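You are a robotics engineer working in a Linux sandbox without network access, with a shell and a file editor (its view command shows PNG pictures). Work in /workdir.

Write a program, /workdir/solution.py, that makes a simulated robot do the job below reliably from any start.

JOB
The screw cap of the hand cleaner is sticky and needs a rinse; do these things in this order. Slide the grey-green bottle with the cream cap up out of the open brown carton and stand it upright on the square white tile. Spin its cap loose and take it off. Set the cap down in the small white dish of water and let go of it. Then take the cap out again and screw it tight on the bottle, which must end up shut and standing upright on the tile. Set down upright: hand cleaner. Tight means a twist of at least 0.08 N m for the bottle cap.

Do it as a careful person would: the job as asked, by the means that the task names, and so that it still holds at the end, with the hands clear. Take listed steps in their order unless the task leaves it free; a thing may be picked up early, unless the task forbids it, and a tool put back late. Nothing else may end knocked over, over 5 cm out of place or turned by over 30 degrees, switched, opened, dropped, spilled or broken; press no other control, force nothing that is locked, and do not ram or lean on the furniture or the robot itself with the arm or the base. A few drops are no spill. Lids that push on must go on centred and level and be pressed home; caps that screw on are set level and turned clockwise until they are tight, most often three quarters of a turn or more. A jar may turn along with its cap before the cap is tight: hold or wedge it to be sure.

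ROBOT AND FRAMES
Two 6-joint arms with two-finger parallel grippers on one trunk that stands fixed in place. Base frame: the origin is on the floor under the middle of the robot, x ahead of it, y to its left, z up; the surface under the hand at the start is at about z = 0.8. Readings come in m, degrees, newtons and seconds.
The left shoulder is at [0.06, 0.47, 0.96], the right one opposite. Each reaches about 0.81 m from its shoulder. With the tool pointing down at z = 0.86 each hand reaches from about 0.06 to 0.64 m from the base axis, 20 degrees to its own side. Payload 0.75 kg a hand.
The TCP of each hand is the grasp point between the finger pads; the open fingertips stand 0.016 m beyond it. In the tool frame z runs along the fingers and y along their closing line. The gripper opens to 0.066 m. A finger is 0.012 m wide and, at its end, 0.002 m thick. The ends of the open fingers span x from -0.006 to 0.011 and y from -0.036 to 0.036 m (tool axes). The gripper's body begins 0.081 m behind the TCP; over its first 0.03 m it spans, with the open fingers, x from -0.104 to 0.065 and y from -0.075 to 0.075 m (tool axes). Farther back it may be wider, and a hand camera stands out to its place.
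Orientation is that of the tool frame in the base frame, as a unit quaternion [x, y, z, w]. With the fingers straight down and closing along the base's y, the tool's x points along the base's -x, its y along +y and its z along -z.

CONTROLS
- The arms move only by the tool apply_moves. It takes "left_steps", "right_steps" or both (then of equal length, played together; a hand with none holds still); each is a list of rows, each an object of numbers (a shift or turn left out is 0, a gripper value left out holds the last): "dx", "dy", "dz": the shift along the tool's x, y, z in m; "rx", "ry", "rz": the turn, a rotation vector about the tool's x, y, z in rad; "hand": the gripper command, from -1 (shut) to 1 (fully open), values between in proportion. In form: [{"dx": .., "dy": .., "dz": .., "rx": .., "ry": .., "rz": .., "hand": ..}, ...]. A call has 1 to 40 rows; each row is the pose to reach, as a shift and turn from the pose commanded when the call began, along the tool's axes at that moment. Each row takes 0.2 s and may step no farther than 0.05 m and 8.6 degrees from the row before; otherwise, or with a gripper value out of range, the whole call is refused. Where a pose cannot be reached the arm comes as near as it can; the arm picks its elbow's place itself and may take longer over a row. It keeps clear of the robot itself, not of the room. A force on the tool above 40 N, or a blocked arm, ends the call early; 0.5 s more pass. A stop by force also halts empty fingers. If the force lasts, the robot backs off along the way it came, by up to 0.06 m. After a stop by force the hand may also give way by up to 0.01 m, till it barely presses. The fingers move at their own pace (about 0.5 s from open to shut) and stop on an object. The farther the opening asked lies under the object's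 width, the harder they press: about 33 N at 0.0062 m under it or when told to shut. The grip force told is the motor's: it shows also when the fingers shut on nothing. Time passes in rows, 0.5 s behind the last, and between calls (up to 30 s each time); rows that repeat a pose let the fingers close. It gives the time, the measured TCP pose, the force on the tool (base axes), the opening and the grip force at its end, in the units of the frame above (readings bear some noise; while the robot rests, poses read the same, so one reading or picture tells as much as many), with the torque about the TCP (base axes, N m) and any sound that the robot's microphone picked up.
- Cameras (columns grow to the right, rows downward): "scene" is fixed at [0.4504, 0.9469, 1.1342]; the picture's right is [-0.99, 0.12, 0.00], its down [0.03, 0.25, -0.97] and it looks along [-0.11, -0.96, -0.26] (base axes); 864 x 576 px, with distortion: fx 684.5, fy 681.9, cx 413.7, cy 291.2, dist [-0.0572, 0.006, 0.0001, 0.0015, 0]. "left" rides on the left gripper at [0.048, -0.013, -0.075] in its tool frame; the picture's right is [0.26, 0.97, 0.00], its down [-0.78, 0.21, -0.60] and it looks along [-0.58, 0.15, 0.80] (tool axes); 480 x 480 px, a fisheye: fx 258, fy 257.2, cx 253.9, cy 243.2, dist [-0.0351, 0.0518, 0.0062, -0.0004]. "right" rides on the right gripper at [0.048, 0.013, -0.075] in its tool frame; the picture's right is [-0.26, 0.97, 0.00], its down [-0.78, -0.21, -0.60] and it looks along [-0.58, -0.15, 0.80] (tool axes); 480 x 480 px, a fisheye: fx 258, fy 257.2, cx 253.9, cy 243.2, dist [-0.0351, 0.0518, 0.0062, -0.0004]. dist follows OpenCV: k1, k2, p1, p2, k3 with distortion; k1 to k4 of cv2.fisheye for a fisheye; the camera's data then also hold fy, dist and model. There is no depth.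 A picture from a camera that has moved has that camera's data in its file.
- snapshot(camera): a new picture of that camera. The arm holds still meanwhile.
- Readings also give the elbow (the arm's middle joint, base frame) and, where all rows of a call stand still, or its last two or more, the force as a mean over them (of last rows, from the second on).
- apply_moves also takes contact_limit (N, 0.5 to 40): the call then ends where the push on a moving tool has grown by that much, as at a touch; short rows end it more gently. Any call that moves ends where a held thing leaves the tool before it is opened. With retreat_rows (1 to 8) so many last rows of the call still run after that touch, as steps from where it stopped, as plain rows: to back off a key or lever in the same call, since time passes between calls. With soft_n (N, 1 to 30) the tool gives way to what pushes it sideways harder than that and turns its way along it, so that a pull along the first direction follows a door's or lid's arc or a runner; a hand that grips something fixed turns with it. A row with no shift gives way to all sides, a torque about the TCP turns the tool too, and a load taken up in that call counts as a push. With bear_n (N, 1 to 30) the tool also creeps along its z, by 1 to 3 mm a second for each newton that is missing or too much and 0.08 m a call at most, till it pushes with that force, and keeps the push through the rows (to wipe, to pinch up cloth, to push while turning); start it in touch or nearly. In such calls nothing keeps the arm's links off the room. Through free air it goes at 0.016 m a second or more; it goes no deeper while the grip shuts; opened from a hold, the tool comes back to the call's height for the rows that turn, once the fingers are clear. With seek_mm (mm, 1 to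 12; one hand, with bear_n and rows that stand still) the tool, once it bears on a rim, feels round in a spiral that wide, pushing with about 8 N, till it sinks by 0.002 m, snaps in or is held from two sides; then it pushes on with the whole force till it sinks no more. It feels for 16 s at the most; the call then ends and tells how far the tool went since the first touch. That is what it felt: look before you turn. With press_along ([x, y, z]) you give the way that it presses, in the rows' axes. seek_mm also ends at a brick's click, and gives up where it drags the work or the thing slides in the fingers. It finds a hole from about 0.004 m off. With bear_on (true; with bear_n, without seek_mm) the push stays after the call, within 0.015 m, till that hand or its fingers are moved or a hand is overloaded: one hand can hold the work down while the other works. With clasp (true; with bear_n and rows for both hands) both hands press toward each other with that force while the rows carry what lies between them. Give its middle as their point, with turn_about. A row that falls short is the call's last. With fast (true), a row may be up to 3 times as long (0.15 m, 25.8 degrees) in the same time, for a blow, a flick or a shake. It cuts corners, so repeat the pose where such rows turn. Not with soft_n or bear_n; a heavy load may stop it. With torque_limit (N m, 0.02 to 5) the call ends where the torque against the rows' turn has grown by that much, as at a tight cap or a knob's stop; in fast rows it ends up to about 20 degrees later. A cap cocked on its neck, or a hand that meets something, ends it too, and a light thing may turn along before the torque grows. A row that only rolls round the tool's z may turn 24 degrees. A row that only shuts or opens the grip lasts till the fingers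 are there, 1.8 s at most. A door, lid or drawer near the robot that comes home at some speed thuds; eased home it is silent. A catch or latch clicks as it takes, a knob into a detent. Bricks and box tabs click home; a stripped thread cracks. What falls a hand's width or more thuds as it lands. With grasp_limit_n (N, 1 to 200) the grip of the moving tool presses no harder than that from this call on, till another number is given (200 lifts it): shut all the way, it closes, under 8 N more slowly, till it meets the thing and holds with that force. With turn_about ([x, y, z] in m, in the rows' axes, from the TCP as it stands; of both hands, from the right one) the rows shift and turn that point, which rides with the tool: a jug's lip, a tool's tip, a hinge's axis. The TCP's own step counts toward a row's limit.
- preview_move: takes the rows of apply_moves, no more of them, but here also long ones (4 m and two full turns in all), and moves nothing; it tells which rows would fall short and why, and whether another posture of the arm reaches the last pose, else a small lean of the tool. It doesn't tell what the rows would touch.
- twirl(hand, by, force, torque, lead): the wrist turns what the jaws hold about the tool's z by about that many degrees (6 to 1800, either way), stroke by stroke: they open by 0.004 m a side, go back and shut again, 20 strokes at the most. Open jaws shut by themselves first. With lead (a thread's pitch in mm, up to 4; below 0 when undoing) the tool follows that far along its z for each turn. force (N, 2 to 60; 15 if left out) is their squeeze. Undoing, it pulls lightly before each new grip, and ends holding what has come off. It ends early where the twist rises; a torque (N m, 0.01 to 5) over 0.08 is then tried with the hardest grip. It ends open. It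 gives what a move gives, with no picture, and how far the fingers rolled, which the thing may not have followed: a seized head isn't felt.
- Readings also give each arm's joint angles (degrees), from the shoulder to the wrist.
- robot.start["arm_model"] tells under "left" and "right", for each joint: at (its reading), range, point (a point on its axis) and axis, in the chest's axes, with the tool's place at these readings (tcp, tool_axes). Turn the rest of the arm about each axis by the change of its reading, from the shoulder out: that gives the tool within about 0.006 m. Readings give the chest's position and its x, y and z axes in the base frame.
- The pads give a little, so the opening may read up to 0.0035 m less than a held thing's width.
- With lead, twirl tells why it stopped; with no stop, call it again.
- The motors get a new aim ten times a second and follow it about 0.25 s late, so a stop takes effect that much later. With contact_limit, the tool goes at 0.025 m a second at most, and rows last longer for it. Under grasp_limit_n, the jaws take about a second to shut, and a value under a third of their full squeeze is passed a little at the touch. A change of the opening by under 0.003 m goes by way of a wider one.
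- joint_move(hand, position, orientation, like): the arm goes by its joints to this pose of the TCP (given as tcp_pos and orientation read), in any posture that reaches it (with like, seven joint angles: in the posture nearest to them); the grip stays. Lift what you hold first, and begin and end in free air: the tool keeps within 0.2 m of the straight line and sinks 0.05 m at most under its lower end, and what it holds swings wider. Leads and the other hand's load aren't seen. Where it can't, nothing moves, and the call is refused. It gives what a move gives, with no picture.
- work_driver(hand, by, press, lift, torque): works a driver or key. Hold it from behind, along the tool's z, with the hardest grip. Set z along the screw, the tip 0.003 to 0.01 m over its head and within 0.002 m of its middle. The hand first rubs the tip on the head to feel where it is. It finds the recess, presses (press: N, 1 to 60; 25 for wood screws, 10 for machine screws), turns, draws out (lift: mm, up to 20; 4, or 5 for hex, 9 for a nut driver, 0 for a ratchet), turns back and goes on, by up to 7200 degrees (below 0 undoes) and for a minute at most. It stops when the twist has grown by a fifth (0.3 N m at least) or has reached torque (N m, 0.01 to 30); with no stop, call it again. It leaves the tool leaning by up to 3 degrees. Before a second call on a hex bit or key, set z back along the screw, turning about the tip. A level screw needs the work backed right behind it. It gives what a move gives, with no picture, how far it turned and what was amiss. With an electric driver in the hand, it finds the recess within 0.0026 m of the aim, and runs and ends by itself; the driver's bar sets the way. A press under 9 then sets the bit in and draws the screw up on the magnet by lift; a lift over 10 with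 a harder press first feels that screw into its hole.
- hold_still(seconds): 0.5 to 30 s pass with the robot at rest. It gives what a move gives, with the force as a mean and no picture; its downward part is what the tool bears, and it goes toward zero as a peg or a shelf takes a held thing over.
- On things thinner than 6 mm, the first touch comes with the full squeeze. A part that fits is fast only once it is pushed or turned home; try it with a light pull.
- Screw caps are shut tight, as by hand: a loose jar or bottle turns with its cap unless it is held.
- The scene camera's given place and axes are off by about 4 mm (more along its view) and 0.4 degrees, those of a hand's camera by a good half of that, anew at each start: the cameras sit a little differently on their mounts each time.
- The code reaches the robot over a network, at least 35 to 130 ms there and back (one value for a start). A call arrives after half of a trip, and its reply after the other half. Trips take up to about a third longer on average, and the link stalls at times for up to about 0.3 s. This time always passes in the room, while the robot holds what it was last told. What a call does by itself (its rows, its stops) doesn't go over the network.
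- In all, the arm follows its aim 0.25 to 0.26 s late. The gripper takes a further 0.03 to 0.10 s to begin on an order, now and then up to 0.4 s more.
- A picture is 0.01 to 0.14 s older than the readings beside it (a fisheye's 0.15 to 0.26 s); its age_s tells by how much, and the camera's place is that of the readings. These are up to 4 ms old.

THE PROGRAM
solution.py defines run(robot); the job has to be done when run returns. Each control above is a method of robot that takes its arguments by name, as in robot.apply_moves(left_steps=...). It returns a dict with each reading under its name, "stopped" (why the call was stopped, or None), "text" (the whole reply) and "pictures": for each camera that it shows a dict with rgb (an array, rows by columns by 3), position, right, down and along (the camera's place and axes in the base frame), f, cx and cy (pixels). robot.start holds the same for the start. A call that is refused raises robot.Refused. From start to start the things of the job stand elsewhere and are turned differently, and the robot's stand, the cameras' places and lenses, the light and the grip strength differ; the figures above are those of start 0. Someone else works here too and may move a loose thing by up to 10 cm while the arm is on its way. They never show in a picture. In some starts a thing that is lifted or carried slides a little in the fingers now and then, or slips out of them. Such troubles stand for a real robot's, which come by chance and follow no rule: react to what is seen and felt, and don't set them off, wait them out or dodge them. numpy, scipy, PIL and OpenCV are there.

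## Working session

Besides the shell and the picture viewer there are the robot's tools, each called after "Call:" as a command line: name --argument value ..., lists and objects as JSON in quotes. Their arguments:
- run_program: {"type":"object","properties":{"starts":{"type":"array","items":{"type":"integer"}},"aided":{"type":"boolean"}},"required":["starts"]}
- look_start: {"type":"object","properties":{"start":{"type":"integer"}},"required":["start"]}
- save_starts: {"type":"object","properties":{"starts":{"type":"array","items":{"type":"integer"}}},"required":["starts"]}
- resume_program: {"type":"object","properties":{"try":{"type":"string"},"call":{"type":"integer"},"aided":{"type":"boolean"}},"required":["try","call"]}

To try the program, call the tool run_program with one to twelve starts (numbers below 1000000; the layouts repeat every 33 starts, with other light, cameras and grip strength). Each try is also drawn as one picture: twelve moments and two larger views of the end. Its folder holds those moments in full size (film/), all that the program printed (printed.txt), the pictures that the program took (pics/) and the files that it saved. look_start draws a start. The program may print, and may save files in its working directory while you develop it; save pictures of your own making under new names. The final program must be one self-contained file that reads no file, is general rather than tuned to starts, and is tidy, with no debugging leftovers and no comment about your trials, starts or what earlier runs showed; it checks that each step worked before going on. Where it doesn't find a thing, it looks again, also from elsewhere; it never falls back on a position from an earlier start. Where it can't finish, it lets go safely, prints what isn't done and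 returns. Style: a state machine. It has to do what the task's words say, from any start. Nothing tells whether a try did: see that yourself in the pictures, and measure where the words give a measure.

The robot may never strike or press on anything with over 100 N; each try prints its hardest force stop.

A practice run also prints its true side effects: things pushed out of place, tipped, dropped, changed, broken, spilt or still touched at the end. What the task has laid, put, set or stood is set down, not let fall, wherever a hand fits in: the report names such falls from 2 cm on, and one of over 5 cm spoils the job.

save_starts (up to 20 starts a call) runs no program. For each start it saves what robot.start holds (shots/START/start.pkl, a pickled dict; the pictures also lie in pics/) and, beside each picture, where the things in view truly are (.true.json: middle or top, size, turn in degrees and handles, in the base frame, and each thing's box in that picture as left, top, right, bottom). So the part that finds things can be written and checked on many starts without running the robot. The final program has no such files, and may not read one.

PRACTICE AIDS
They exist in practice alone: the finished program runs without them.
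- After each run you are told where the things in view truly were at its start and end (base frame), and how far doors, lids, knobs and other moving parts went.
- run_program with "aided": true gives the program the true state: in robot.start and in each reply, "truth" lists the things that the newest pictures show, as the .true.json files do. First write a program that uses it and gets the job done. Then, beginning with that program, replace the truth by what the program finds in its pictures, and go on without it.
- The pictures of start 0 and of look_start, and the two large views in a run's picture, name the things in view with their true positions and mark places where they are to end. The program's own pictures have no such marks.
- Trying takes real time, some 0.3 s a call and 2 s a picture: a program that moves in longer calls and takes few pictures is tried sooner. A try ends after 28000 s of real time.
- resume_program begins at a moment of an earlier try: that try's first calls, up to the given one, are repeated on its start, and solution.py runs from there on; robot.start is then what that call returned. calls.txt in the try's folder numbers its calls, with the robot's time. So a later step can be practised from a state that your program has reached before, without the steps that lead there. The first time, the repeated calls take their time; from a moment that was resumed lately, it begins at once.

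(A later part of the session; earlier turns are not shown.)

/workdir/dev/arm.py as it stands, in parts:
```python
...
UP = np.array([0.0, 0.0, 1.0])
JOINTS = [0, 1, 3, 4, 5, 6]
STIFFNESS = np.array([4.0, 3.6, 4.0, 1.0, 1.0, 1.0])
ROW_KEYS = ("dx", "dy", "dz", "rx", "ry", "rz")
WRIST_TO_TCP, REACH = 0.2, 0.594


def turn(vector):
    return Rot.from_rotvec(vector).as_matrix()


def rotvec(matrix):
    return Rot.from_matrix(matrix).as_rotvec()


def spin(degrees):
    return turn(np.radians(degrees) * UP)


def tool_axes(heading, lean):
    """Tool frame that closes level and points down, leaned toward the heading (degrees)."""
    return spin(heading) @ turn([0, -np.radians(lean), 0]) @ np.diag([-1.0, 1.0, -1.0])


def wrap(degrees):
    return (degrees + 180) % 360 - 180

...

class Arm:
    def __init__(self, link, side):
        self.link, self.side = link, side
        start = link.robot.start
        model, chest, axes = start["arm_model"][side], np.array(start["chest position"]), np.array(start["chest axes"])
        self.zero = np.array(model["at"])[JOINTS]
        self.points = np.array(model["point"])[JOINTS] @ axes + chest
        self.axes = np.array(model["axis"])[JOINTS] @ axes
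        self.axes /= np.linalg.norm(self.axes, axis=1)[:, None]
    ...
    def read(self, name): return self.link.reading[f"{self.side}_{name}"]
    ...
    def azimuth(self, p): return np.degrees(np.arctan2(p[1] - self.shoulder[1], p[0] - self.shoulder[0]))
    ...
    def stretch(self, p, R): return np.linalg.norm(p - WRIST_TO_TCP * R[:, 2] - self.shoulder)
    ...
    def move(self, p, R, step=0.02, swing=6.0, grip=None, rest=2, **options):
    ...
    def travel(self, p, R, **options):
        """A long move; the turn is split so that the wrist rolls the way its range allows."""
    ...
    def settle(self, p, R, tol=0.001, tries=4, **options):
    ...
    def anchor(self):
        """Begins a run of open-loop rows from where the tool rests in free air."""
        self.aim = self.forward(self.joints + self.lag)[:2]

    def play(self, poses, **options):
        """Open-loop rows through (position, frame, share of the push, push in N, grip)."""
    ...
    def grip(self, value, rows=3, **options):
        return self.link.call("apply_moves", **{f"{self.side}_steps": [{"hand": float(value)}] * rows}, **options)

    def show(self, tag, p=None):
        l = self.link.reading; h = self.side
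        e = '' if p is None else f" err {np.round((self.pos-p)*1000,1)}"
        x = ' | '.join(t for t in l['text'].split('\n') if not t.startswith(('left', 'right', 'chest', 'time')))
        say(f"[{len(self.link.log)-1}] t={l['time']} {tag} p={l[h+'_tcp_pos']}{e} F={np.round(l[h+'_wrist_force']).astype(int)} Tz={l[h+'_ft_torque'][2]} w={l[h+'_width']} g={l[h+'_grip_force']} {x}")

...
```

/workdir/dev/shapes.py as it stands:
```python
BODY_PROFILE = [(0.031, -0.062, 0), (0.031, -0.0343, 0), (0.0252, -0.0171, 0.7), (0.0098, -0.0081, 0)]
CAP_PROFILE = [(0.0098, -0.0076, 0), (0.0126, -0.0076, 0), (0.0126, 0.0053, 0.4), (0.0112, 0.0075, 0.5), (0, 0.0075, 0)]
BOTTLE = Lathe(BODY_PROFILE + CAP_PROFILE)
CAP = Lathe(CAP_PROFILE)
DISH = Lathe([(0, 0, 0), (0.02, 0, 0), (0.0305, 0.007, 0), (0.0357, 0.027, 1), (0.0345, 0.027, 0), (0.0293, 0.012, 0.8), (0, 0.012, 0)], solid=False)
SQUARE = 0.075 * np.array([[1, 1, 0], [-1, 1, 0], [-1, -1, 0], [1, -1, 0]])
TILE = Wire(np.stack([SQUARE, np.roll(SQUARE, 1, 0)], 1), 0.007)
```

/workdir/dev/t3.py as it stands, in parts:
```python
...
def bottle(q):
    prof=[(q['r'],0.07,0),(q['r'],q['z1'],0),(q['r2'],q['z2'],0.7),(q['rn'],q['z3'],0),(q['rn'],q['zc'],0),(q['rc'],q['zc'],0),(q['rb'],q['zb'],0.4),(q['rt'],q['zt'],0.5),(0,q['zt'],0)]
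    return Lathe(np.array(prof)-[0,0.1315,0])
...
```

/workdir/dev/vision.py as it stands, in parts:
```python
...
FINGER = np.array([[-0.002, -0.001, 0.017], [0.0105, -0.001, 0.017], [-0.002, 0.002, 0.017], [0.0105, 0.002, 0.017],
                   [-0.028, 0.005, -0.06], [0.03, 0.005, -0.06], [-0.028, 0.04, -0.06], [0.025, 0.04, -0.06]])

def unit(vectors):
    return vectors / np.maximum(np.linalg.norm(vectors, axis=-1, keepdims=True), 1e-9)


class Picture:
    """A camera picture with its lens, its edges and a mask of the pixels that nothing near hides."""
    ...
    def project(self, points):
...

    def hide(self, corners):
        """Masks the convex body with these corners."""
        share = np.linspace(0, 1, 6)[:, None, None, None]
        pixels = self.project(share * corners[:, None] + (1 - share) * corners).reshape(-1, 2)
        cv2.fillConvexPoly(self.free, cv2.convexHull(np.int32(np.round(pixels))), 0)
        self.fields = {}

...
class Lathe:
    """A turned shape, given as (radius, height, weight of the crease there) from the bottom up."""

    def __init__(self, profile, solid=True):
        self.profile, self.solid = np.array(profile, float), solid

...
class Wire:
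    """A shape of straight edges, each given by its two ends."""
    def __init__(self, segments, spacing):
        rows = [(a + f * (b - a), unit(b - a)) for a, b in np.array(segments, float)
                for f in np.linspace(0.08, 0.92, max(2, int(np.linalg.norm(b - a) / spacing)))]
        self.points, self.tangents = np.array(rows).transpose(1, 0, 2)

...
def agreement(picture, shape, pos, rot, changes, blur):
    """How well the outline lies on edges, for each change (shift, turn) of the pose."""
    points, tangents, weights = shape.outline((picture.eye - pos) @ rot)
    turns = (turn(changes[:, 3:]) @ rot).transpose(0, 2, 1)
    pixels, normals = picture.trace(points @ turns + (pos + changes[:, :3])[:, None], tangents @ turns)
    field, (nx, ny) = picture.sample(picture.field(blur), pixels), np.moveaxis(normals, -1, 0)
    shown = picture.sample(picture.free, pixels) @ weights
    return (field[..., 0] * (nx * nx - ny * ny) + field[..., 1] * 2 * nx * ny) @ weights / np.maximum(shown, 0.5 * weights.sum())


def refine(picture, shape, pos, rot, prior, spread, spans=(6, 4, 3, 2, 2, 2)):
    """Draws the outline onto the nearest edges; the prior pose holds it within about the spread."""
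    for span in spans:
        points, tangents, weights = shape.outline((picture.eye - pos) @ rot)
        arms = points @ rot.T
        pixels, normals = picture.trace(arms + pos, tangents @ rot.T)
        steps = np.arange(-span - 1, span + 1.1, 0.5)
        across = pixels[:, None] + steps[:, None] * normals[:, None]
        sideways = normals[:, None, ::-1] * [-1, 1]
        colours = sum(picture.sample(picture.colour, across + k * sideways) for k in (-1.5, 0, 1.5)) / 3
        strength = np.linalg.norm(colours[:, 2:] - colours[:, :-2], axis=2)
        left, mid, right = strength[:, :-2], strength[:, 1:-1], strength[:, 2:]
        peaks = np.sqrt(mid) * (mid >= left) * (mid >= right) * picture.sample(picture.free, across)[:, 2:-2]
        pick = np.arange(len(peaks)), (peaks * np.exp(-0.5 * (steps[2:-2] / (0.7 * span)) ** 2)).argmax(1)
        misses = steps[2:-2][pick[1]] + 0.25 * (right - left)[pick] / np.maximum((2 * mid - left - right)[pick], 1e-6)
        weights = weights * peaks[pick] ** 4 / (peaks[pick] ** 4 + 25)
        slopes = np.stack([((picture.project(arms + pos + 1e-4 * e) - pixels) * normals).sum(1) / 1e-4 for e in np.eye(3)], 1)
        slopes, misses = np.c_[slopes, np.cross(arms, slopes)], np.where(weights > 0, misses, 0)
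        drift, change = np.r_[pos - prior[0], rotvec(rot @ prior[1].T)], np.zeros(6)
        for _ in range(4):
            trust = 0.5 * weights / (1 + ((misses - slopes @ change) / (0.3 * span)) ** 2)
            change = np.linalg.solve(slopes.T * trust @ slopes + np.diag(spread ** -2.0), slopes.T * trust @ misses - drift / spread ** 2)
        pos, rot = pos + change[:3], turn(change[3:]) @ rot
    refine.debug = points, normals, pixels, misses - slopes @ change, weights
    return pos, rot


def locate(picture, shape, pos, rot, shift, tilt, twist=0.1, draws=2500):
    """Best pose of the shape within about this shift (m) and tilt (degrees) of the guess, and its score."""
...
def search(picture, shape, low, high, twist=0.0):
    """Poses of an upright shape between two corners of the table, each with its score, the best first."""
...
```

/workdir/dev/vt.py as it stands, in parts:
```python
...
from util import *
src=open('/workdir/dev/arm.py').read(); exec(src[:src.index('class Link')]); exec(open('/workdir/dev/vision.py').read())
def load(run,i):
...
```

```bash
cd /workdir/dev; cat > p0_head.py <<'E'
"""Rinses the screw cap of the hand cleaner.

The left hand does the work, guided by its own camera: each thing is found by laying a model of its
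outline on the picture's edges. The bottle is kept from turning by pressing it onto the tile while the
cap is twisted. The right hand only watches the tile.
"""
import cv2
import numpy as np
from scipy.spatial.transform import Rotation

UP = np.array([0.0, 0.0, 1.0])


def unit(vectors):
    return vectors / np.maximum(np.linalg.norm(vectors, axis=-1, keepdims=True), 1e-9)


def turn(vector):
    return Rotation.from_rotvec(vector).as_matrix()


def rotvec(matrix):
    return Rotation.from_matrix(matrix).as_rotvec()


def spin(degrees, axis=UP):
    return turn(np.radians(degrees) * axis)


def wrap(degrees):
    return (degrees + 180) % 360 - 180


def angle_between(a, b):
    return np.degrees(np.arccos(np.clip(unit(a) @ unit(b), -1, 1)))


def align(a, b):
    """The smallest turn that takes direction a to direction b."""
    return spin(angle_between(a, b), unit(np.cross(a, b)))


def tool_axes(heading, lean):
    """Tool frame that closes level and points down, leaned toward the heading (degrees)."""
    return spin(heading) @ turn([0, -np.radians(lean), 0]) @ np.diag([-1.0, 1.0, -1.0])

E
python - <<'E'
v=open('vision.py').read()
v=v.replace('''def unit(vectors):
    return vectors / np.maximum(np.linalg.norm(vectors, axis=-1, keepdims=True), 1e-9)


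''','')
v=v.replace("    refine.debug = points, normals, pixels, misses - slopes @ change, weights\n","")
v=v.replace('''    def hide(self, corners):''','''    def ground(self, pixels, point, normal):
        """Where the rays of these pixels meet a plane; rays that miss it are left out."""
        flat = (pixels - [self.data["cx"], self.data["cy"]]) / [self.data["f"], self.data["fy"]]
        angles = np.linspace(0, 1.3, 60)
        side = self.project(self.eye + np.c_[np.sin(angles), 0 * angles, np.cos(angles)] @ self.axes)
        angle = np.interp(np.linalg.norm(flat, axis=1), (side[:, 0] - self.data["cx"]) / self.data["f"], angles)
        rays = np.c_[unit(flat) * np.sin(angle)[:, None], np.cos(angle)] @ self.axes
        rays = rays[rays @ normal < -0.05]
        return self.eye + rays * ((point - self.eye) @ normal / (rays @ normal))[:, None]

    def hide(self, corners):''')
v=v.replace("np.maximum(shown, 0.5 * weights.sum())","np.maximum(shown, shape.least * weights.sum())")
v=v.replace('''    def __init__(self, profile, solid=True):
        self.profile, self.solid = np.array(profile, float), solid''','''    def __init__(self, profile, solid=True):
        self.profile, self.solid, self.least = np.array(profile, float), solid, 0.5''')
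v=v.replace("        self.points, self.tangents = np.array(rows).transpose(1, 0, 2)","        (self.points, self.tangents), self.least = np.array(rows).transpose(1, 0, 2), 0.8")
v+='''

BODY_PROFILE = [(0.031, -0.062, 0), (0.031, -0.0343, 0), (0.0252, -0.0171, 0.7), (0.0098, -0.0081, 0)]
CAP_PROFILE = [(0.0098, -0.0076, 0), (0.0126, -0.0076, 0), (0.0126, 0.0053, 0.4), (0.0112, 0.0075, 0.5), (0, 0.0075, 0)]
BOTTLE = Lathe(BODY_PROFILE + CAP_PROFILE)
BODY = Lathe(BODY_PROFILE + [(0, -0.0081, 0)])
CAP = Lathe(CAP_PROFILE)
DISH = Lathe([(0, 0, 0), (0.02, 0, 0), (0.0295, 0.007, 0), (0.0357, 0.027, 1), (0.0345, 0.027, 0), (0.029, 0.0123, 0.8),
              (0, 0.0123, 0)], solid=False)
SQUARE = 0.075 * np.array([[1, 1, 0], [-1, 1, 0], [-1, -1, 0], [1, -1, 0]])
TILE = Wire(np.stack([SQUARE, np.roll(SQUARE, 1, 0)], 1), 0.007)
FINGER_EDGES = np.array([[(-0.001, 0, 0.016), (-0.0132, 0.003, -0.02)], [(-0.001, 0, 0.016), (0.0092, 0, 0.016)],
                         [(0.0092, 0.0002, 0.016), (0.0137, 0.0116, -0.008)]])
CAP_HULL = np.array([(0.0145 * np.cos(a), 0.0145 * np.sin(a), z) for a in np.arange(12) * np.pi / 6 for z in (-0.009, 0.009)])

'''
open('p1_vision.py','w').write('\n'+v)
a=open('arm.py').read()
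arm=a[a.index('class Arm:'):a.index('    def show(')]
arm=arm.replace('Rot.','Rotation.')
head='''
JOINTS = [0, 1, 3, 4, 5, 6]
STIFFNESS = np.array([4.0, 3.6, 4.0, 1.0, 1.0, 1.0])
ROW_KEYS = ("dx", "dy", "dz", "rx", "ry", "rz")
WRIST_TO_TCP, REACH = 0.2, 0.594


class Link:
    """The robot, with its latest readings."""

    def __init__(self, robot):
        self.robot, self.reading = robot, robot.start

    def call(self, name, **args):
        self.reading = getattr(self.robot, name)(**args)
        DEV.call(name, self.reading)  #dev
        return self.reading

    def snapshot(self, camera):
        reply = self.robot.snapshot(camera=camera)
        DEV.snap(camera, reply)  #dev
        return reply["pictures"][camera]


'''
open('p2_arm.py','w').write(head+arm)
E
cat > p9_dev.py <<'E'
import pickle, time, traceback
class Dev:
    def __init__(self): self.out = open('out.txt', 'w'); self.log = []; self.n = 0; self.T = {}; self.job = None; self.fits = []; self.r = None
    def say(self, *a): print(f'[{self.n}]', *[np.round(x, 1) if isinstance(x, np.ndarray) else round(x, 2) if isinstance(x, float) else x for x in a], file=self.out, flush=True)
    def truth(self, r):
        for t in r.get('truth', []):
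            k = {'hand cleaner bottle': 'bottle', 'bottle cap': 'cap', 'baking tile': 'tile', 'mixing dish': 'dish', 'open carton': 'carton'}.get(t['name'])
            if k and 'centre' in t:
                if k in ('tile', 'dish', 'carton') and k in self.T and np.linalg.norm(np.subtract(t['centre'], self.T[k]['centre'])) > 0.003: self.say('  !!MOVED', k, self.T[k]['centre'], t['centre'])
                self.T[k] = t
    def call(self, name, r):
        self.n += 1; self.r = r; self.log.append((self.n, name, {k: v for k, v in r.items() if k not in ('pictures', 'truth')}))
        x = ' | '.join(t for t in r['text'].split('\n') if not t.startswith(('left', 'right', 'chest', 'time', 'stops so far')))
        if x.strip(): self.say('  !!', x[:260])
    def snap(self, cam, r):
        self.n += 1; self.truth(r); self.log.append((self.n, 'snap ' + cam, dict(truth=dict(self.T))))
    def state(self):
        f = lambda t: f"{np.round(np.array(t['centre']) * 1000).astype(int)} y{t['yaw']:.0f} t{t['tilt']}"
        return ' '.join(k[0].upper() + f(self.T[k]) for k in ('bottle', 'cap') if k in self.T)
    def fit(self, picture, shape, pos, rot, score):
        name = next((k for k, v in globals().items() if v is shape), None)
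        self.fits.append((self.n, name, picture.eye, picture.axes, np.packbits(picture.free), pos, rot, score))
    def save(self): pickle.dump((self.log, self.fits), open('log.pkl', 'wb'))
DEV = Dev(); say = DEV.say
E
cat > build.sh <<'E'
#!/bin/bash
cd /workdir/dev
if [ "$1" = final ]; then cat p0_head.py p1_vision.py p2_arm.py p3_job.py | grep -v '#dev$' > ../solution.py
else cat p0_head.py p1_vision.py p2_arm.py p9_dev.py p3_job.py > ../solution.py; fi
python -m py_compile ../solution.py && wc -l ../solution.py
E
chmod +x build.sh
cat > p3_job.py <<'E'

TABLE, TILE_TOP, CAP_IN_CARTON, CAP_ON_TILE, CAP_OVER_DISH_FOOT = 0.8, 0.806, 0.936, 0.938, 0.0115
WORK_AREA = (0.28, -0.28), (0.7, 0.56)
SIDE_LEAN, SIDE_GRASP = 68, np.array([0.0045, 0.0, 0.006])
TOP_GRASP = np.array([0.0008, 0.0, 0.012])
OPEN, AJAR, NARROW, SHUT = 1.0, 0.15, 0.0, -1.0
SWEEP = 72
GRIPPER = np.array([(x, y, z) for xs, ys, zs in (((-0.027, 0, 0.027), (-0.05, 0.05), (-0.05,)),
                                                 ((-0.02, 0.02), (-0.075, -0.05, -0.025, 0.025, 0.05, 0.075), (-0.07, -0.095)),
                                                 ((0.04, 0.063), (-0.025, 0.0), (-0.07, -0.092)),
                                                 ((-0.06, -0.08, -0.1, -0.122), (-0.025, 0.025), (-0.09, -0.13)))
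                    for x in xs for y in ys for z in zs])


class Lost(Exception):
    """A thing is not where the step needs it."""


class Job:
    """The state machine: each state is a method that returns the next one."""

    def __init__(self, robot):
        self.link = Link(robot)
        self.arm, self.watcher = Arm(self.link, "left"), Arm(self.link, "right")
        self.mount = np.zeros(3)
        self.level = np.eye(3)

    # Seeing

    def view(self, arm=None):
        arm = arm or self.arm
        picture = Picture(self.link.snapshot(arm.side), self.mount if arm is self.arm else np.zeros(3))
        for side in (1, -1):
            picture.hide((FINGER + [0, arm.read("width") / 2, 0]) * [1, side, 1] @ arm.rot.T + arm.pos)
        return picture

    def calibrate(self):
        """Finds how the hand camera sits on its mount from where the fingers show in its picture."""
        picture, edges = Picture(self.link.snapshot("left")), FINGER_EDGES + [0, self.arm.read("width") / 2, 0]
        fingers = Wire(np.vstack([edges, edges * [1, -1, 1]]), 0.0015)
        pos, _, score = locate(picture, fingers, self.arm.pos, self.arm.rot, 0.0025, 0.05, 0.05, 900)
        if score > 0.6:
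            self.mount = picture.axes @ (self.arm.pos - pos)
        say('mount', self.mount * 1000, score)  #dev

    def track(self, picture, shape, pos, rot, shift, tilt, least=0.45):
        pos, rot, score = locate(picture, shape, pos, rot, shift, tilt, draws=600 if shift < 0.005 else 3000)
        DEV.fit(picture, shape, pos, rot, score)  #dev
        say('  see', DEV.fits[-1][1], score, 'at', pos * 1000, 'tilt', np.degrees(rotvec(align(UP, rot[:, 2])))[:2], 'in hand', self.in_hand(pos) * 1000, DEV.state())  #dev
        if score < least:
            raise Lost
        return pos, rot

    def scan(self, picture, shape, height, least):
        fits = search(picture, shape, (*WORK_AREA[0], height), (*WORK_AREA[1], height), 45 * (shape is TILE))
        if fits: DEV.fit(picture, shape, *fits[0]); say('  scan', DEV.fits[-1][1], np.array([f[2] * 10 for f in fits]), fits[0][0] * 1000, {k: t['centre'] for k, t in DEV.T.items() if k in ('tile', 'dish', 'cap')})  #dev
        return fits[0][:2] if fits and fits[0][2] > least else None

    def in_hand(self, point):
        return self.arm.rot.T @ (point - self.arm.pos)

    def holding(self):
        return 0.018 < self.arm.read("width") < 0.028

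    @property
    def up(self):
        return self.level[:, 2]

    def over(self, cap, roll=0.0):
        """The most upright tool frame that reaches a grasp from above at this place."""
        for lean in range(40):
            frame = self.level @ tool_axes(self.arm.azimuth(cap) + SWEEP / 2, lean)
            if self.arm.stretch(cap - frame @ TOP_GRASP, frame) < REACH:
                break
        return self.level @ tool_axes(self.arm.azimuth(cap) + roll, lean)

    def see_parts(self, shift=0.003):
        """Finds the cap and the bottle under it apart from one another."""
        picture = self.view()
        self.cap, rot = self.track(picture, CAP, self.cap, self.level, shift, 0.3, 0.35)
        picture.hide(CAP_HULL @ rot.T + self.cap)
        self.bottle, _ = self.track(picture, BODY, self.bottle, self.level, shift, 0.3, 0.35)
        say('  gap', (self.cap - self.bottle) @ self.level * 1000)  #dev
        return (self.cap - self.bottle) @ self.level

    # States

    def survey(self):
        arm, watcher = self.arm, self.watcher
        watcher.travel(np.array([0.28, -0.18, 1.15]), tool_axes(58, 35), step=0.03)
        arm.travel(np.array([0.36, 0.24, 1.12]), tool_axes(-12, 18), step=0.03, grip=OPEN)
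        self.calibrate()
        picture = self.view()
        self.tile = self.scan(picture, TILE, TILE_TOP, 0.7)
        self.dish = self.scan(picture, DISH, TABLE, 0.6)[0]
        self.watched = self.scan(self.view(watcher), TILE, TILE_TOP, 0.6)
        self.bottle = self.scan(Picture(self.link.snapshot("scene")), BOTTLE, CAP_IN_CARTON, 0.45)[0]
        return self.pick_bottle

    def pick_bottle(self):
        arm, rot = self.arm, np.eye(3)
        self.bottle[2] = CAP_IN_CARTON
        for back, rise, shift, tilt in ((0.13, 0.02, 0.02, 3), (0.05, 0.005, 0.008, 2), (0.015, 0, 0.005, 1), (0, 0, 0.004, 1), (0, 0, 0.004, 1), (0, 0, 0.004, 1)):
            frame = self.level @ arm.frame(self.bottle, SIDE_LEAN)
            goal = self.bottle - frame @ (SIDE_GRASP + [0, 0, back]) + rise * UP
            arm.travel(goal, frame)
            arm.settle(goal, frame, tries=1 if back else 3)
            self.bottle, rot = self.track(self.view(), BOTTLE, self.bottle, rot, shift, tilt)
            self.level = align(UP, rot[:, 2])
            if not back and np.linalg.norm((self.in_hand(self.bottle) - SIDE_GRASP) * [1, 0.5, 0.7]) < 0.002:
                break
        self.standing_height = self.bottle[2] + CAP_ON_TILE - CAP_IN_CARTON
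        self.held = self.in_hand(self.bottle) * [1, 0, 1]
        arm.grip(SHUT)
        start, frame = arm.pos, arm.rot
        for rise in (0.03, 0.112):
            arm.move(start + rise * self.up, frame, step=0.012)
            say('lift', arm.read('width'), (arm.pos - start) * 1000)  #dev
            if not self.holding():
                raise Lost
        return self.stand_bottle

    def stand_bottle(self):
        arm, rot = self.arm, self.level
        self.bottle, rot = self.track(self.view(), BOTTLE, arm.pos + arm.rot @ self.held, rot, 0.004, 2)
        self.held = self.in_hand(self.bottle)
        outward = (self.tile[0] - arm.shoulder) * [1, 1, 0]
        spot = self.tile[0] - unit(outward) * np.clip(np.linalg.norm(outward) - 0.52, 0, 0.028)
        spot[2] = self.standing_height
        frame = spin(arm.azimuth(spot) - arm.azimuth(self.bottle)) @ align(rot[:, 2], self.up) @ arm.rot
        for rise in (0.11, 0.03, 0.008, 0.0, -0.006, -0.012):
            before = arm.pos[2]
            arm.move(spot - frame @ self.held + rise * UP, frame, step=0.015)
            if rise == 0.03: self.scan(self.view(self.watcher), TILE, TILE_TOP, 0.6)  #dev
            self.view(); say('down', rise, (arm.pos + arm.rot @ self.held - spot) * 1000, np.array(arm.read('wrist_force')), DEV.state())  #dev
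            if not self.holding():
                raise Lost
            if rise < 0 and before - arm.pos[2] < 0.003:
                break
        self.bottle = arm.pos + arm.rot @ self.held
        arm.grip(OPEN)
        arm.move(arm.pos - 0.06 * arm.rot[:, 2] + 0.03 * UP, arm.rot)
        return self.face_bottle

    def face_bottle(self):
        arm, rot = self.arm, np.eye(3)
        self.level = np.eye(3)
        for rise, shift, tilt in ((0.06, 0.015, 3), (0.03, 0.006, 2), (0.015, 0.004, 1)):
            frame = self.over(self.bottle + rise * self.up)
            goal = self.bottle + rise * self.up - frame @ TOP_GRASP
            arm.travel(goal, frame)
            arm.settle(goal, frame, tries=1)
            picture = self.view()
            self.bottle, rot = self.track(picture, BOTTLE, self.bottle, rot, shift, tilt)
            self.level = align(UP, rot[:, 2])
            if rise == 0.06: t = self.scan(picture, TILE, TILE_TOP, 0.4); t and say('on tile', (self.bottle - 0.132 * self.up - t[0]) @ t[1] * 1000, np.degrees(rotvec(align(UP, t[1][:, 2]))))  #dev
        self.cap = self.bottle.copy()
        return self.unscrew

    def centre_on_cap(self, frame, grip):
        for _ in range(5):
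            self.arm.settle(self.cap - frame @ TOP_GRASP, frame, tries=3, swing=8, grip=grip)
            self.see_parts()
            if np.linalg.norm((self.in_hand(self.cap) - TOP_GRASP) * [1, 0.7, 0.6]) < 0.0014:
                return

    def stroke(self, way, push):
        """Grips the cap, presses, twists and lets go; gives the twist that was left at the end."""
        arm = self.arm
        arm.anchor()
        start, frame = arm.pos, arm.rot
        centre = start + frame @ TOP_GRASP

        def at(degrees):
            swing = spin(way * degrees, self.up)
            return centre + swing @ (start - centre), swing @ frame

        arm.play([(*at(0), 0, push, SHUT)] * 3 + [(*at(0), share, push, SHUT) for share in (0.25, 0.5, 0.75, 1, 1, 1)])
        say('pressed', push, np.array(arm.read('wrist_force')), (arm.pos - start) * 1000, arm.read('width'))  #dev
        stopped = self.link.reading["stopped"] or arm.play([(*at(min(a, SWEEP)), 1, push, SHUT) for a in range(8, SWEEP + 25, 8)])["stopped"]
        twist = way * float(arm.rot[:, 2] @ arm.read("ft_torque"))
        say('twisted', twist, np.array(arm.read('wrist_force')), (arm.pos - start) * 1000, arm.read('width'))  #dev
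        if stopped:
            arm.lag[:] = 0
            arm.move(start, arm.rot)
            arm.grip(AJAR)
            return 0.0
        arm.play([(*at(SWEEP), share, push, SHUT) for share in (0.66, 0.33, 0)] + [(*at(SWEEP), 0, push, AJAR)] * 3)
        return twist

    def unscrew(self):
        arm, free, push = self.arm, 0, 10
        for _ in range(14):
            self.centre_on_cap(self.over(self.bottle + 0.004 * UP, -SWEEP / 2), AJAR)
            if self.stroke(1, 4 if free else push) < 0.1:
                free += SWEEP
            else:
                free, push = 0, min(push + 3, 19)
            if free >= 430:
                break
        frame = self.over(self.bottle + 0.016 * UP)
        self.centre_on_cap(frame, AJAR)
        self.held = self.in_hand(self.cap) * [1, 0, 1]
        arm.grip(SHUT)
        self.grasp_frame = arm.rot
        arm.move(arm.pos + 0.014 * self.up, arm.rot, step=0.005)
        self.cap = arm.pos + arm.rot @ self.held
        if self.see_parts(0.006)[2] < 0.008:
            raise Lost
        self.held = self.in_hand(self.cap)
        frame = self.over(self.bottle + 0.05 * UP)
        arm.move(self.bottle + 0.05 * UP - frame @ self.held, frame)
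        return self.find_dish

    def find_dish(self):
        arm = self.arm
        outward = unit((self.dish - arm.shoulder) * [1, 1, 0])
        self.porch = np.r_[(self.dish - 0.09 * outward)[:2], self.bottle[2] + 0.06]
        arm.travel(self.porch, arm.frame(self.dish, 30))
        picture = self.view()
        picture.hide(CAP_HULL * 1.2 @ arm.rot.T + arm.pos + arm.rot @ self.held)
        self.dish, rot = self.scan(picture, DISH, TABLE, 0.5)
        red, green, blue = np.moveaxis(picture.rgb + 10, -1, 0)
        blueness, light = np.log(blue / red), green > np.percentile(green, 60)
        walls = cv2.morphologyEx(np.uint8(blueness > np.median(blueness[light & (green < 245)]) + 0.3) * picture.free, cv2.MORPH_OPEN, np.ones((7, 7)))
        walls = picture.ground(np.argwhere(walls[::3, ::3])[:, ::-1] * 3.0, self.dish, rot[:, 2]) - self.dish
        distance = np.linalg.norm(walls, axis=1)
        walls = walls[(distance > 0.045) & (distance < 0.25), :2]
        lean = angle_between(-self.grasp_frame[:, 2], self.up)
        self.dish_level = spin(arm.azimuth(self.dish) - arm.azimuth(self.bottle)) @ self.level @ spin(arm.azimuth(self.bottle) - arm.azimuth(self.dish))

        def room(roll):
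            body = (GRIPPER - self.held) @ tool_axes(arm.azimuth(self.dish) + roll, lean).T
            gaps = np.linalg.norm(body[:, :2] + (self.dish - self.bottle)[:2], axis=1) - 0.035
            return min(0.035, gaps.min(), np.linalg.norm(body[:, None, :2] - walls, axis=2).min(initial=1)) - 3e-5 * abs(roll)

        roll = max(range(-150, 151, 5), key=room)
        self.dish_frame = self.dish_level @ tool_axes(arm.azimuth(self.dish) + roll, lean)
        say('room', roll, room(roll) * 1000, len(walls), len(walls) and walls[np.linalg.norm(walls, axis=1).argmin()] * 1000, 'carton' in DEV.T and (np.add(DEV.T['carton']['centre'][:2], [0.07, 0.445]) - DEV.T['dish']['centre'][:2]) * 1000)  #dev
        self.porch = np.r_[(self.dish - 0.09 * outward)[:2], self.porch[2]]
        arm.travel(self.porch, self.dish_frame)
        return self.dip_cap

    def dip_cap(self):
        arm, frame, up = self.arm, self.dish_frame, self.dish_level[:, 2]
        for rise, shift in ((0.15, 0.012), (0.07, 0.008), (0.03, 0.004), (0.008, 0.004)):
            goal = self.dish + (CAP_OVER_DISH_FOOT + rise) * up - frame @ self.held
            arm.move(goal, frame)
            arm.settle(goal, frame, tol=0.0015, tries=2)
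            picture = self.view()
            picture.hide(CAP_HULL @ self.dish_level.T + arm.pos + arm.rot @ self.held)
            self.dish, _ = self.track(picture, DISH, self.dish, self.dish_level, shift, 0.7, 0.35)
        arm.move(self.dish + (CAP_OVER_DISH_FOOT - 0.001) * up - frame @ self.held, frame, step=0.004)
        self.cap = arm.pos + arm.rot @ self.held
        self.view(); say('dipped', (self.cap - self.dish) * 1000, DEV.state())  #dev
        arm.grip(NARROW)
        arm.move(arm.pos + 0.04 * up, frame, step=0.01)
        return self.fetch_cap

    def fetch_cap(self):
        arm, frame, up = self.arm, self.dish_frame, self.dish_level[:, 2]
        self.cap, _ = self.track(self.view(), CAP, self.cap, self.dish_level, 0.005, 0.5, 0.35)
        for rise in (0.015, 0, 0, 0):
            arm.settle(self.cap + rise * up - frame @ TOP_GRASP, frame, tries=3)
            self.cap, _ = self.track(self.view(), CAP, self.cap, self.dish_level, 0.003, 0.5, 0.35)
            if not rise and np.linalg.norm((self.in_hand(self.cap) - TOP_GRASP) * [1, 0.5, 0.6]) < 0.0014:
                break
        self.held = self.in_hand(self.cap) * [1, 0, 1]
        arm.grip(SHUT)
        arm.move(arm.pos + 0.04 * up, frame, step=0.01)
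        if not self.holding():
            raise Lost
        arm.move(arm.pos + (self.porch[2] - arm.pos[2]) * up, frame)
        arm.move(self.porch, frame)
        return self.seat_cap

    def seat_cap(self):
        arm = self.arm
        frame = self.over(self.bottle + 0.05 * UP)
        arm.travel(self.bottle + 0.05 * UP - frame @ self.held, frame)
        frame = self.over(self.bottle + 0.016 * UP)
        for rise, shift in [(0.03, 0.01), (0.016, 0.005)] + [(0.013, 0.003)] * 8:
            arm.settle(self.bottle + rise * self.up - frame @ self.held, frame, tol=0.0006, tries=3)
            self.cap = arm.pos + arm.rot @ self.held
            picture = self.view()
            self.cap, rot = self.track(picture, CAP, self.cap, arm.rot @ frame.T @ self.level, 0.002, 0.5, 0.35)
            self.held = self.in_hand(self.cap)
            picture.hide(CAP_HULL @ rot.T + self.cap)
            self.bottle, _ = self.track(picture, BODY, self.bottle, self.level, shift, 0.3, 0.35)
            gap = (self.cap - self.bottle) @ self.level
            say('  gap', gap * 1000)  #dev
            if rise < 0.015 and np.hypot(*gap[:2]) < 0.0009:
                break
        arm.move(arm.pos + (0.002 - gap[2]) * self.up, arm.rot, step=0.003)
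        self.cap = arm.pos + arm.rot @ self.held
        self.see_parts()
        return self.tighten

    def tighten(self):
        tight = 0
        for count in range(12):
            if count:
                self.centre_on_cap(self.over(self.bottle + 0.004 * UP, SWEEP / 2), AJAR)
            tight = tight + 1 if self.stroke(-1, 5 if count < 4 else 12) > 0.13 and count >= 4 else 0
            if tight == 2:
                break
        self.arm.grip(OPEN)
        frame = self.over(self.bottle + 0.04 * UP)
        self.arm.move(self.bottle + 0.04 * self.up - frame @ TOP_GRASP, frame)
        self.see_parts()
        return None


def run(robot):
    job = Job(robot)
    DEV.truth(robot.start)  #dev
    state = job.survey
    try:
        while state:
            say('==', state.__name__, job.link.reading['time'])  #dev
            state = state()
        print("done")
    except Exception:
        say(traceback.format_exc()); print('failed in', state.__name__); job.link.snapshot('scene')  #dev
    DEV.save()  #dev
E
./build.sh
```

```text
729 ../solution.py
```

Call:
run_program --starts '[10,30]' --aided true

```text
start 10: the program ran to its end; ended at 55 s after 44 calls; force stops 2, the hardest at 40 N; side effects: cleaner bottle tipped; cleaner bottle/cap was dropped, not set down; picture: runs/014_start10/film.png
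truly, at the start (base frame, m): hand cleaner bottle middle [0.545, -0.062, 0.869], turned 66.0 degrees; baking tile top [0.593, 0.14, 0.805], turned 111.0 degrees; bottle cap middle [0.545, -0.062, 0.936], turned 66.0 degrees; mixing dish top [0.571, 0.351, 0.804], turned 167.0 degrees; open carton middle [0.55, -0.07, 0.842], turned 90.0 degrees; baking tile middle [0.593, 0.14, 0.803], turned 111.0 degrees; mixing dish middle [0.571, 0.351, 0.813], turned 167.0 degrees
truly, at the end (base frame, m): hand cleaner bottle middle [0.49, 0.014, 0.863], turned 86.0 degrees; baking tile top [0.608, 0.183, 0.805], turned 102.0 degrees; bottle cap middle [0.462, -0.035, 0.899], turned 86.0 degrees; mixing dish top [0.571, 0.351, 0.804], turned 167.0 degrees; open carton middle [0.509, 0.017, 0.842], turned 62.0 degrees; baking tile middle [0.608, 0.183, 0.803], turned 102.0 degrees; mixing dish middle [0.571, 0.351, 0.813], turned 167.0 degrees; top left small parts cabinet drawer middle [0.7, 0.43, 1.048], slid to 0.0 (shut 0.0, open 0.125); second left small parts cabinet drawer middle [0.7, 0.43, 0.975], slid to 0.0 (shut 0.0, open 0.125); third left small parts cabinet drawer middle [0.7, 0.43, 0.902], slid to 0.0 (shut 0.0, open 0.125); bottom left small parts cabinet drawer middle [0.7, 0.43, 0.829], slid to 0.0 (shut 0.0, open 0.125); copper mica jar middle [0.868, 0.076, 0.819], turned 25.0 degrees; clear plastic box middle [0.861, 0.056, 0.818], turned 64.0 degrees
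truly, parts that move: top left small parts cabinet drawer slides from 0 (shut) to 125 (open) mm: 0 at the start, 0 to 0 on the way, 0 at the end; second left small parts cabinet drawer slides from 0 (shut) to 125 (open) mm: 0 at the start, 0 to 0 on the way, 0 at the end; third left small parts cabinet drawer slides from 0 (shut) to 125 (open) mm: 0 at the start, 0 to 0 on the way, 0 at the end; top second small parts cabinet drawer slides from 0 (shut) to 125 (open) mm: 0 at the start, 0 to 0 on the way, 0 at the end; bottom left small parts cabinet drawer slides from 0 (shut) to 125 (open) mm: 0 at the start, 0 to 0 on the way, 0 at the end
failed in face_bottle

start 30: the program ran to its end; ended at 206 s after 140 calls; force stops 1, the hardest at 46 N; side effects: cleaner bottle/cap is still touched; picture: runs/014_start30/film.png
truly, at the start (base frame, m): hand cleaner bottle middle [0.545, -0.062, 0.869], turned 66.0 degrees; baking tile top [0.457, 0.126, 0.805], turned -176.0 degrees; bottle cap middle [0.545, -0.062, 0.936], turned 66.0 degrees; mixing dish top [0.553, 0.417, 0.804], turned -108.0 degrees; baking tile middle [0.457, 0.126, 0.803], turned -176.0 degrees
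truly, at the end (base frame, m): hand cleaner bottle middle [0.429, 0.108, 0.871], turned 71.0 degrees; bottle cap middle [0.425, 0.113, 0.976], turned 134.0 degrees; mixing dish top [0.561, 0.41, 0.804], turned -109.0 degrees; baking tile middle [0.457, 0.126, 0.803], turned -176.0 degrees; open carton middle [0.55, -0.07, 0.842], turned 90.0 degrees; mixing dish middle [0.561, 0.41, 0.813], turned -109.0 degrees; second left small parts cabinet drawer middle [0.7, 0.43, 0.975], slid to 0.0 (shut 0.0, open 0.125); top left small parts cabinet drawer middle [0.7, 0.43, 1.048], slid to 0.0 (shut 0.0, open 0.125); third left small parts cabinet drawer middle [0.7, 0.43, 0.902], slid to 0.0 (shut 0.0, open 0.125); bottom left small parts cabinet drawer middle [0.7, 0.43, 0.829], slid to 0.0 (shut 0.0, open 0.125)
truly, parts that move: top left small parts cabinet drawer slides from 0 (shut) to 125 (open) mm: 0 at the start, 0 to 0 on the way, 0 at the end; second left small parts cabinet drawer slides from 0 (shut) to 125 (open) mm: 0 at the start, 0 to 0 on the way, 0 at the end; third left small parts cabinet drawer slides from 0 (shut) to 125 (open) mm: 0 at the start, 0 to 0 on the way, 0 at the end; top second small parts cabinet drawer slides from 0 (shut) to 125 (open) mm: 0 at the start, 0 to 0 on the way, 0 at the end; bottom left small parts cabinet drawer slides from 0 (shut) to 125 (open) mm: 0 at the start, 0 to 0 on the way, 0 at the end; second second small parts cabinet drawer slides from 0 (shut) to 125 (open) mm: 0 at the start, 0 to 0 on the way, 0 at the end; third second small parts cabinet drawer slides from 0 (shut) to 125 (open) mm: 0 at the start, 0 to 0 on the way, 0 at the end; bottom second small parts cabinet drawer slides from 0 (shut) to 125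 (open) mm: 0 at the start, 0 to 0 on the way, 0 at the end
failed in seat_cap
```

```bash
cd /workdir; sed -i 's/^import pickle, time, traceback/import pickle, time, traceback; np.set_printoptions(suppress=True, linewidth=200)/' dev/p9_dev.py; cut -c1-210 runs/014_start10/out.txt | head -42
```

```text
[0] == survey 0.0
[3] mount [-1.1 -1.1 -2.1] 0.91
[4]   scan TILE [9.7 9.7 5.6 5.4 4.5 3.9] [557.8  99.2 799.8] {'cap': [0.545, -0.062, 0.936], 'tile': [0.593, 0.14, 0.803], 'dish': [0.571, 0.351, 0.813]}
[4]   scan DISH [8.3 8.3 5.3 5.3 4.3 4. ] [555.7 310.7 788. ] {'cap': [0.545, -0.062, 0.936], 'tile': [0.593, 0.14, 0.803], 'dish': [0.571, 0.351, 0.813]}
[5]   scan TILE [9.  8.9 8.9 5.5 5.4 4.5] [581.9 161.9 800.9] {'cap': [0.545, -0.062, 0.936], 'tile': [0.593, 0.14, 0.803], 'dish': [0.571, 0.351, 0.813]}
[6]   scan BOTTLE [7.7 7.7 3.3 3.3 2.6 2. ] [532.5 -49.2 932.3] {'cap': [0.545, -0.062, 0.936], 'tile': [0.593, 0.14, 0.803], 'dish': [0.571, 0.351, 0.813]}
[6] == pick_bottle 5.3
[9]   see BOTTLE 0.66 at [549.5 -50.4 943.4] tilt [-0.3 -0.9] in hand [-10.   -4.1 172.8] B[545 -62 869] y66 t0 C[545 -62 936] y66 t0
[12]   see BOTTLE 0.77 at [554.6 -40.7 937.6] tilt [ 1.3 -1. ] in hand [15.  11.7 55.2] B[545 -62 869] y66 t0 C[545 -62 936] y66 t0
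[15]   see BOTTLE 0.67 at [552.5 -43.9 938.5] tilt [ 1.4 -0.6] in hand [-6.8 -4.5 15.6] B[545 -62 869] y66 t0 C[545 -62 936] y66 t0
[20]   see BOTTLE 0.72 at [551.8 -47.8 940.8] tilt [ 1.3 -0.5] in hand [ 1.4 -2.8  7.3] B[545 -62 869] y66 t0 C[545 -62 936] y66 t0
[23]   see BOTTLE 0.76 at [552.7 -49.4 942.1] tilt [ 1.3 -0.6] in hand [ 2.9 -0.1  7.6] B[545 -62 869] y66 t0 C[545 -62 936] y66 t0
[25] lift 0.02 [ 0.1 -0.5  0.3]
[26] lift 0.02 [ 0.2 -0.5  0.3]
[26] == stand_bottle 35.7
[27]   see BOTTLE 0.67 at [553.  -49.5 942.4] tilt [ 1.  -0.5] in hand [ 3.1 -0.2  7.5] B[545 -62 869] y66 t0 C[545 -62 936] y66 t0
[29]   !!MOVED carton [0.55, -0.07, 0.842] [0.516, 0.032, 0.842]
[29]   !!MOVED tile [0.593, 0.14, 0.803] [0.608, 0.183, 0.803]
[29] down 0.11 [ 1.7  1.9 84. ] [ 14.8 -10.   -8.7] B[535 102 956] y75 t1 C[ 534  103 1023] y75 t1
[31]   scan TILE [5.8 5.7 5.7 5.4 5.3 4.7] [564.4 113.4 806. ] {'cap': [0.533, 0.103, 1.021], 'tile': [0.608, 0.183, 0.803], 'dish': [0.571, 0.351, 0.813]}
[32] down 0.03 [ 1.   2.6 82.5] [ 8.4 -4.6 -4.7] B[533 103 954] y75 t0 C[ 533  103 1021] y75 t0
[34] down 0.01 [ 5.4 -1.2 71.1] [-4.   1.8 24.6] B[534  96 950] y72 t3 C[ 533   92 1016] y72 t3
[35]   !! stopped in row 5 (left hand): the force on the tool passed its limit at 40 N (the readings are from after the stop); the commanded pose is now the measured one
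[36] down 0.0 [ 5.1 -1.  70.3] [-1.5  0.5  2. ] B[534  95 949] y71 t4 C[ 532   91 1016] y71 t4
[37]   !! stopped in row 8 (left hand): the force on the tool passed its limit at 40 N (the readings are from after the stop); the commanded pose is now the measured one
[38] down -0.01 [ 7.6 -1.4 70.2] [ 0.2 -1.5  2.3] B[535  95 949] y71 t4 C[ 533   90 1016] y71 t4
[40]   !! heard: thud, thud
[40] == face_bottle 51.6
[43]   !!MOVED carton [0.517, 0.032, 0.842] [0.509, 0.017, 0.842]
[43]   see BOTTLE 0.35 at [ 533.4   91.9 1015.2] tilt [-9.2  4. ] in hand [ 21.4 -21.3  69.7] B[490  14 863] y86 t57 C[462 -35 899] y86 t57
[43] Traceback (most recent call last):
  File "solution.py", line 725, in run
    state = state()
  File "solution.py", line 558, in face_bottle
    self.bottle, rot = self.track(picture, BOTTLE, self.bottle, rot, shift, tilt)
                       ~~~~~~~~~~^^^^^^^^^^^^^^^^^^^^^^^^^^^^^^^^^^^^^^^^^^^^^^^^
  File "solution.py", line 455, in track
    raise Lost
<run_path>.Lost
```

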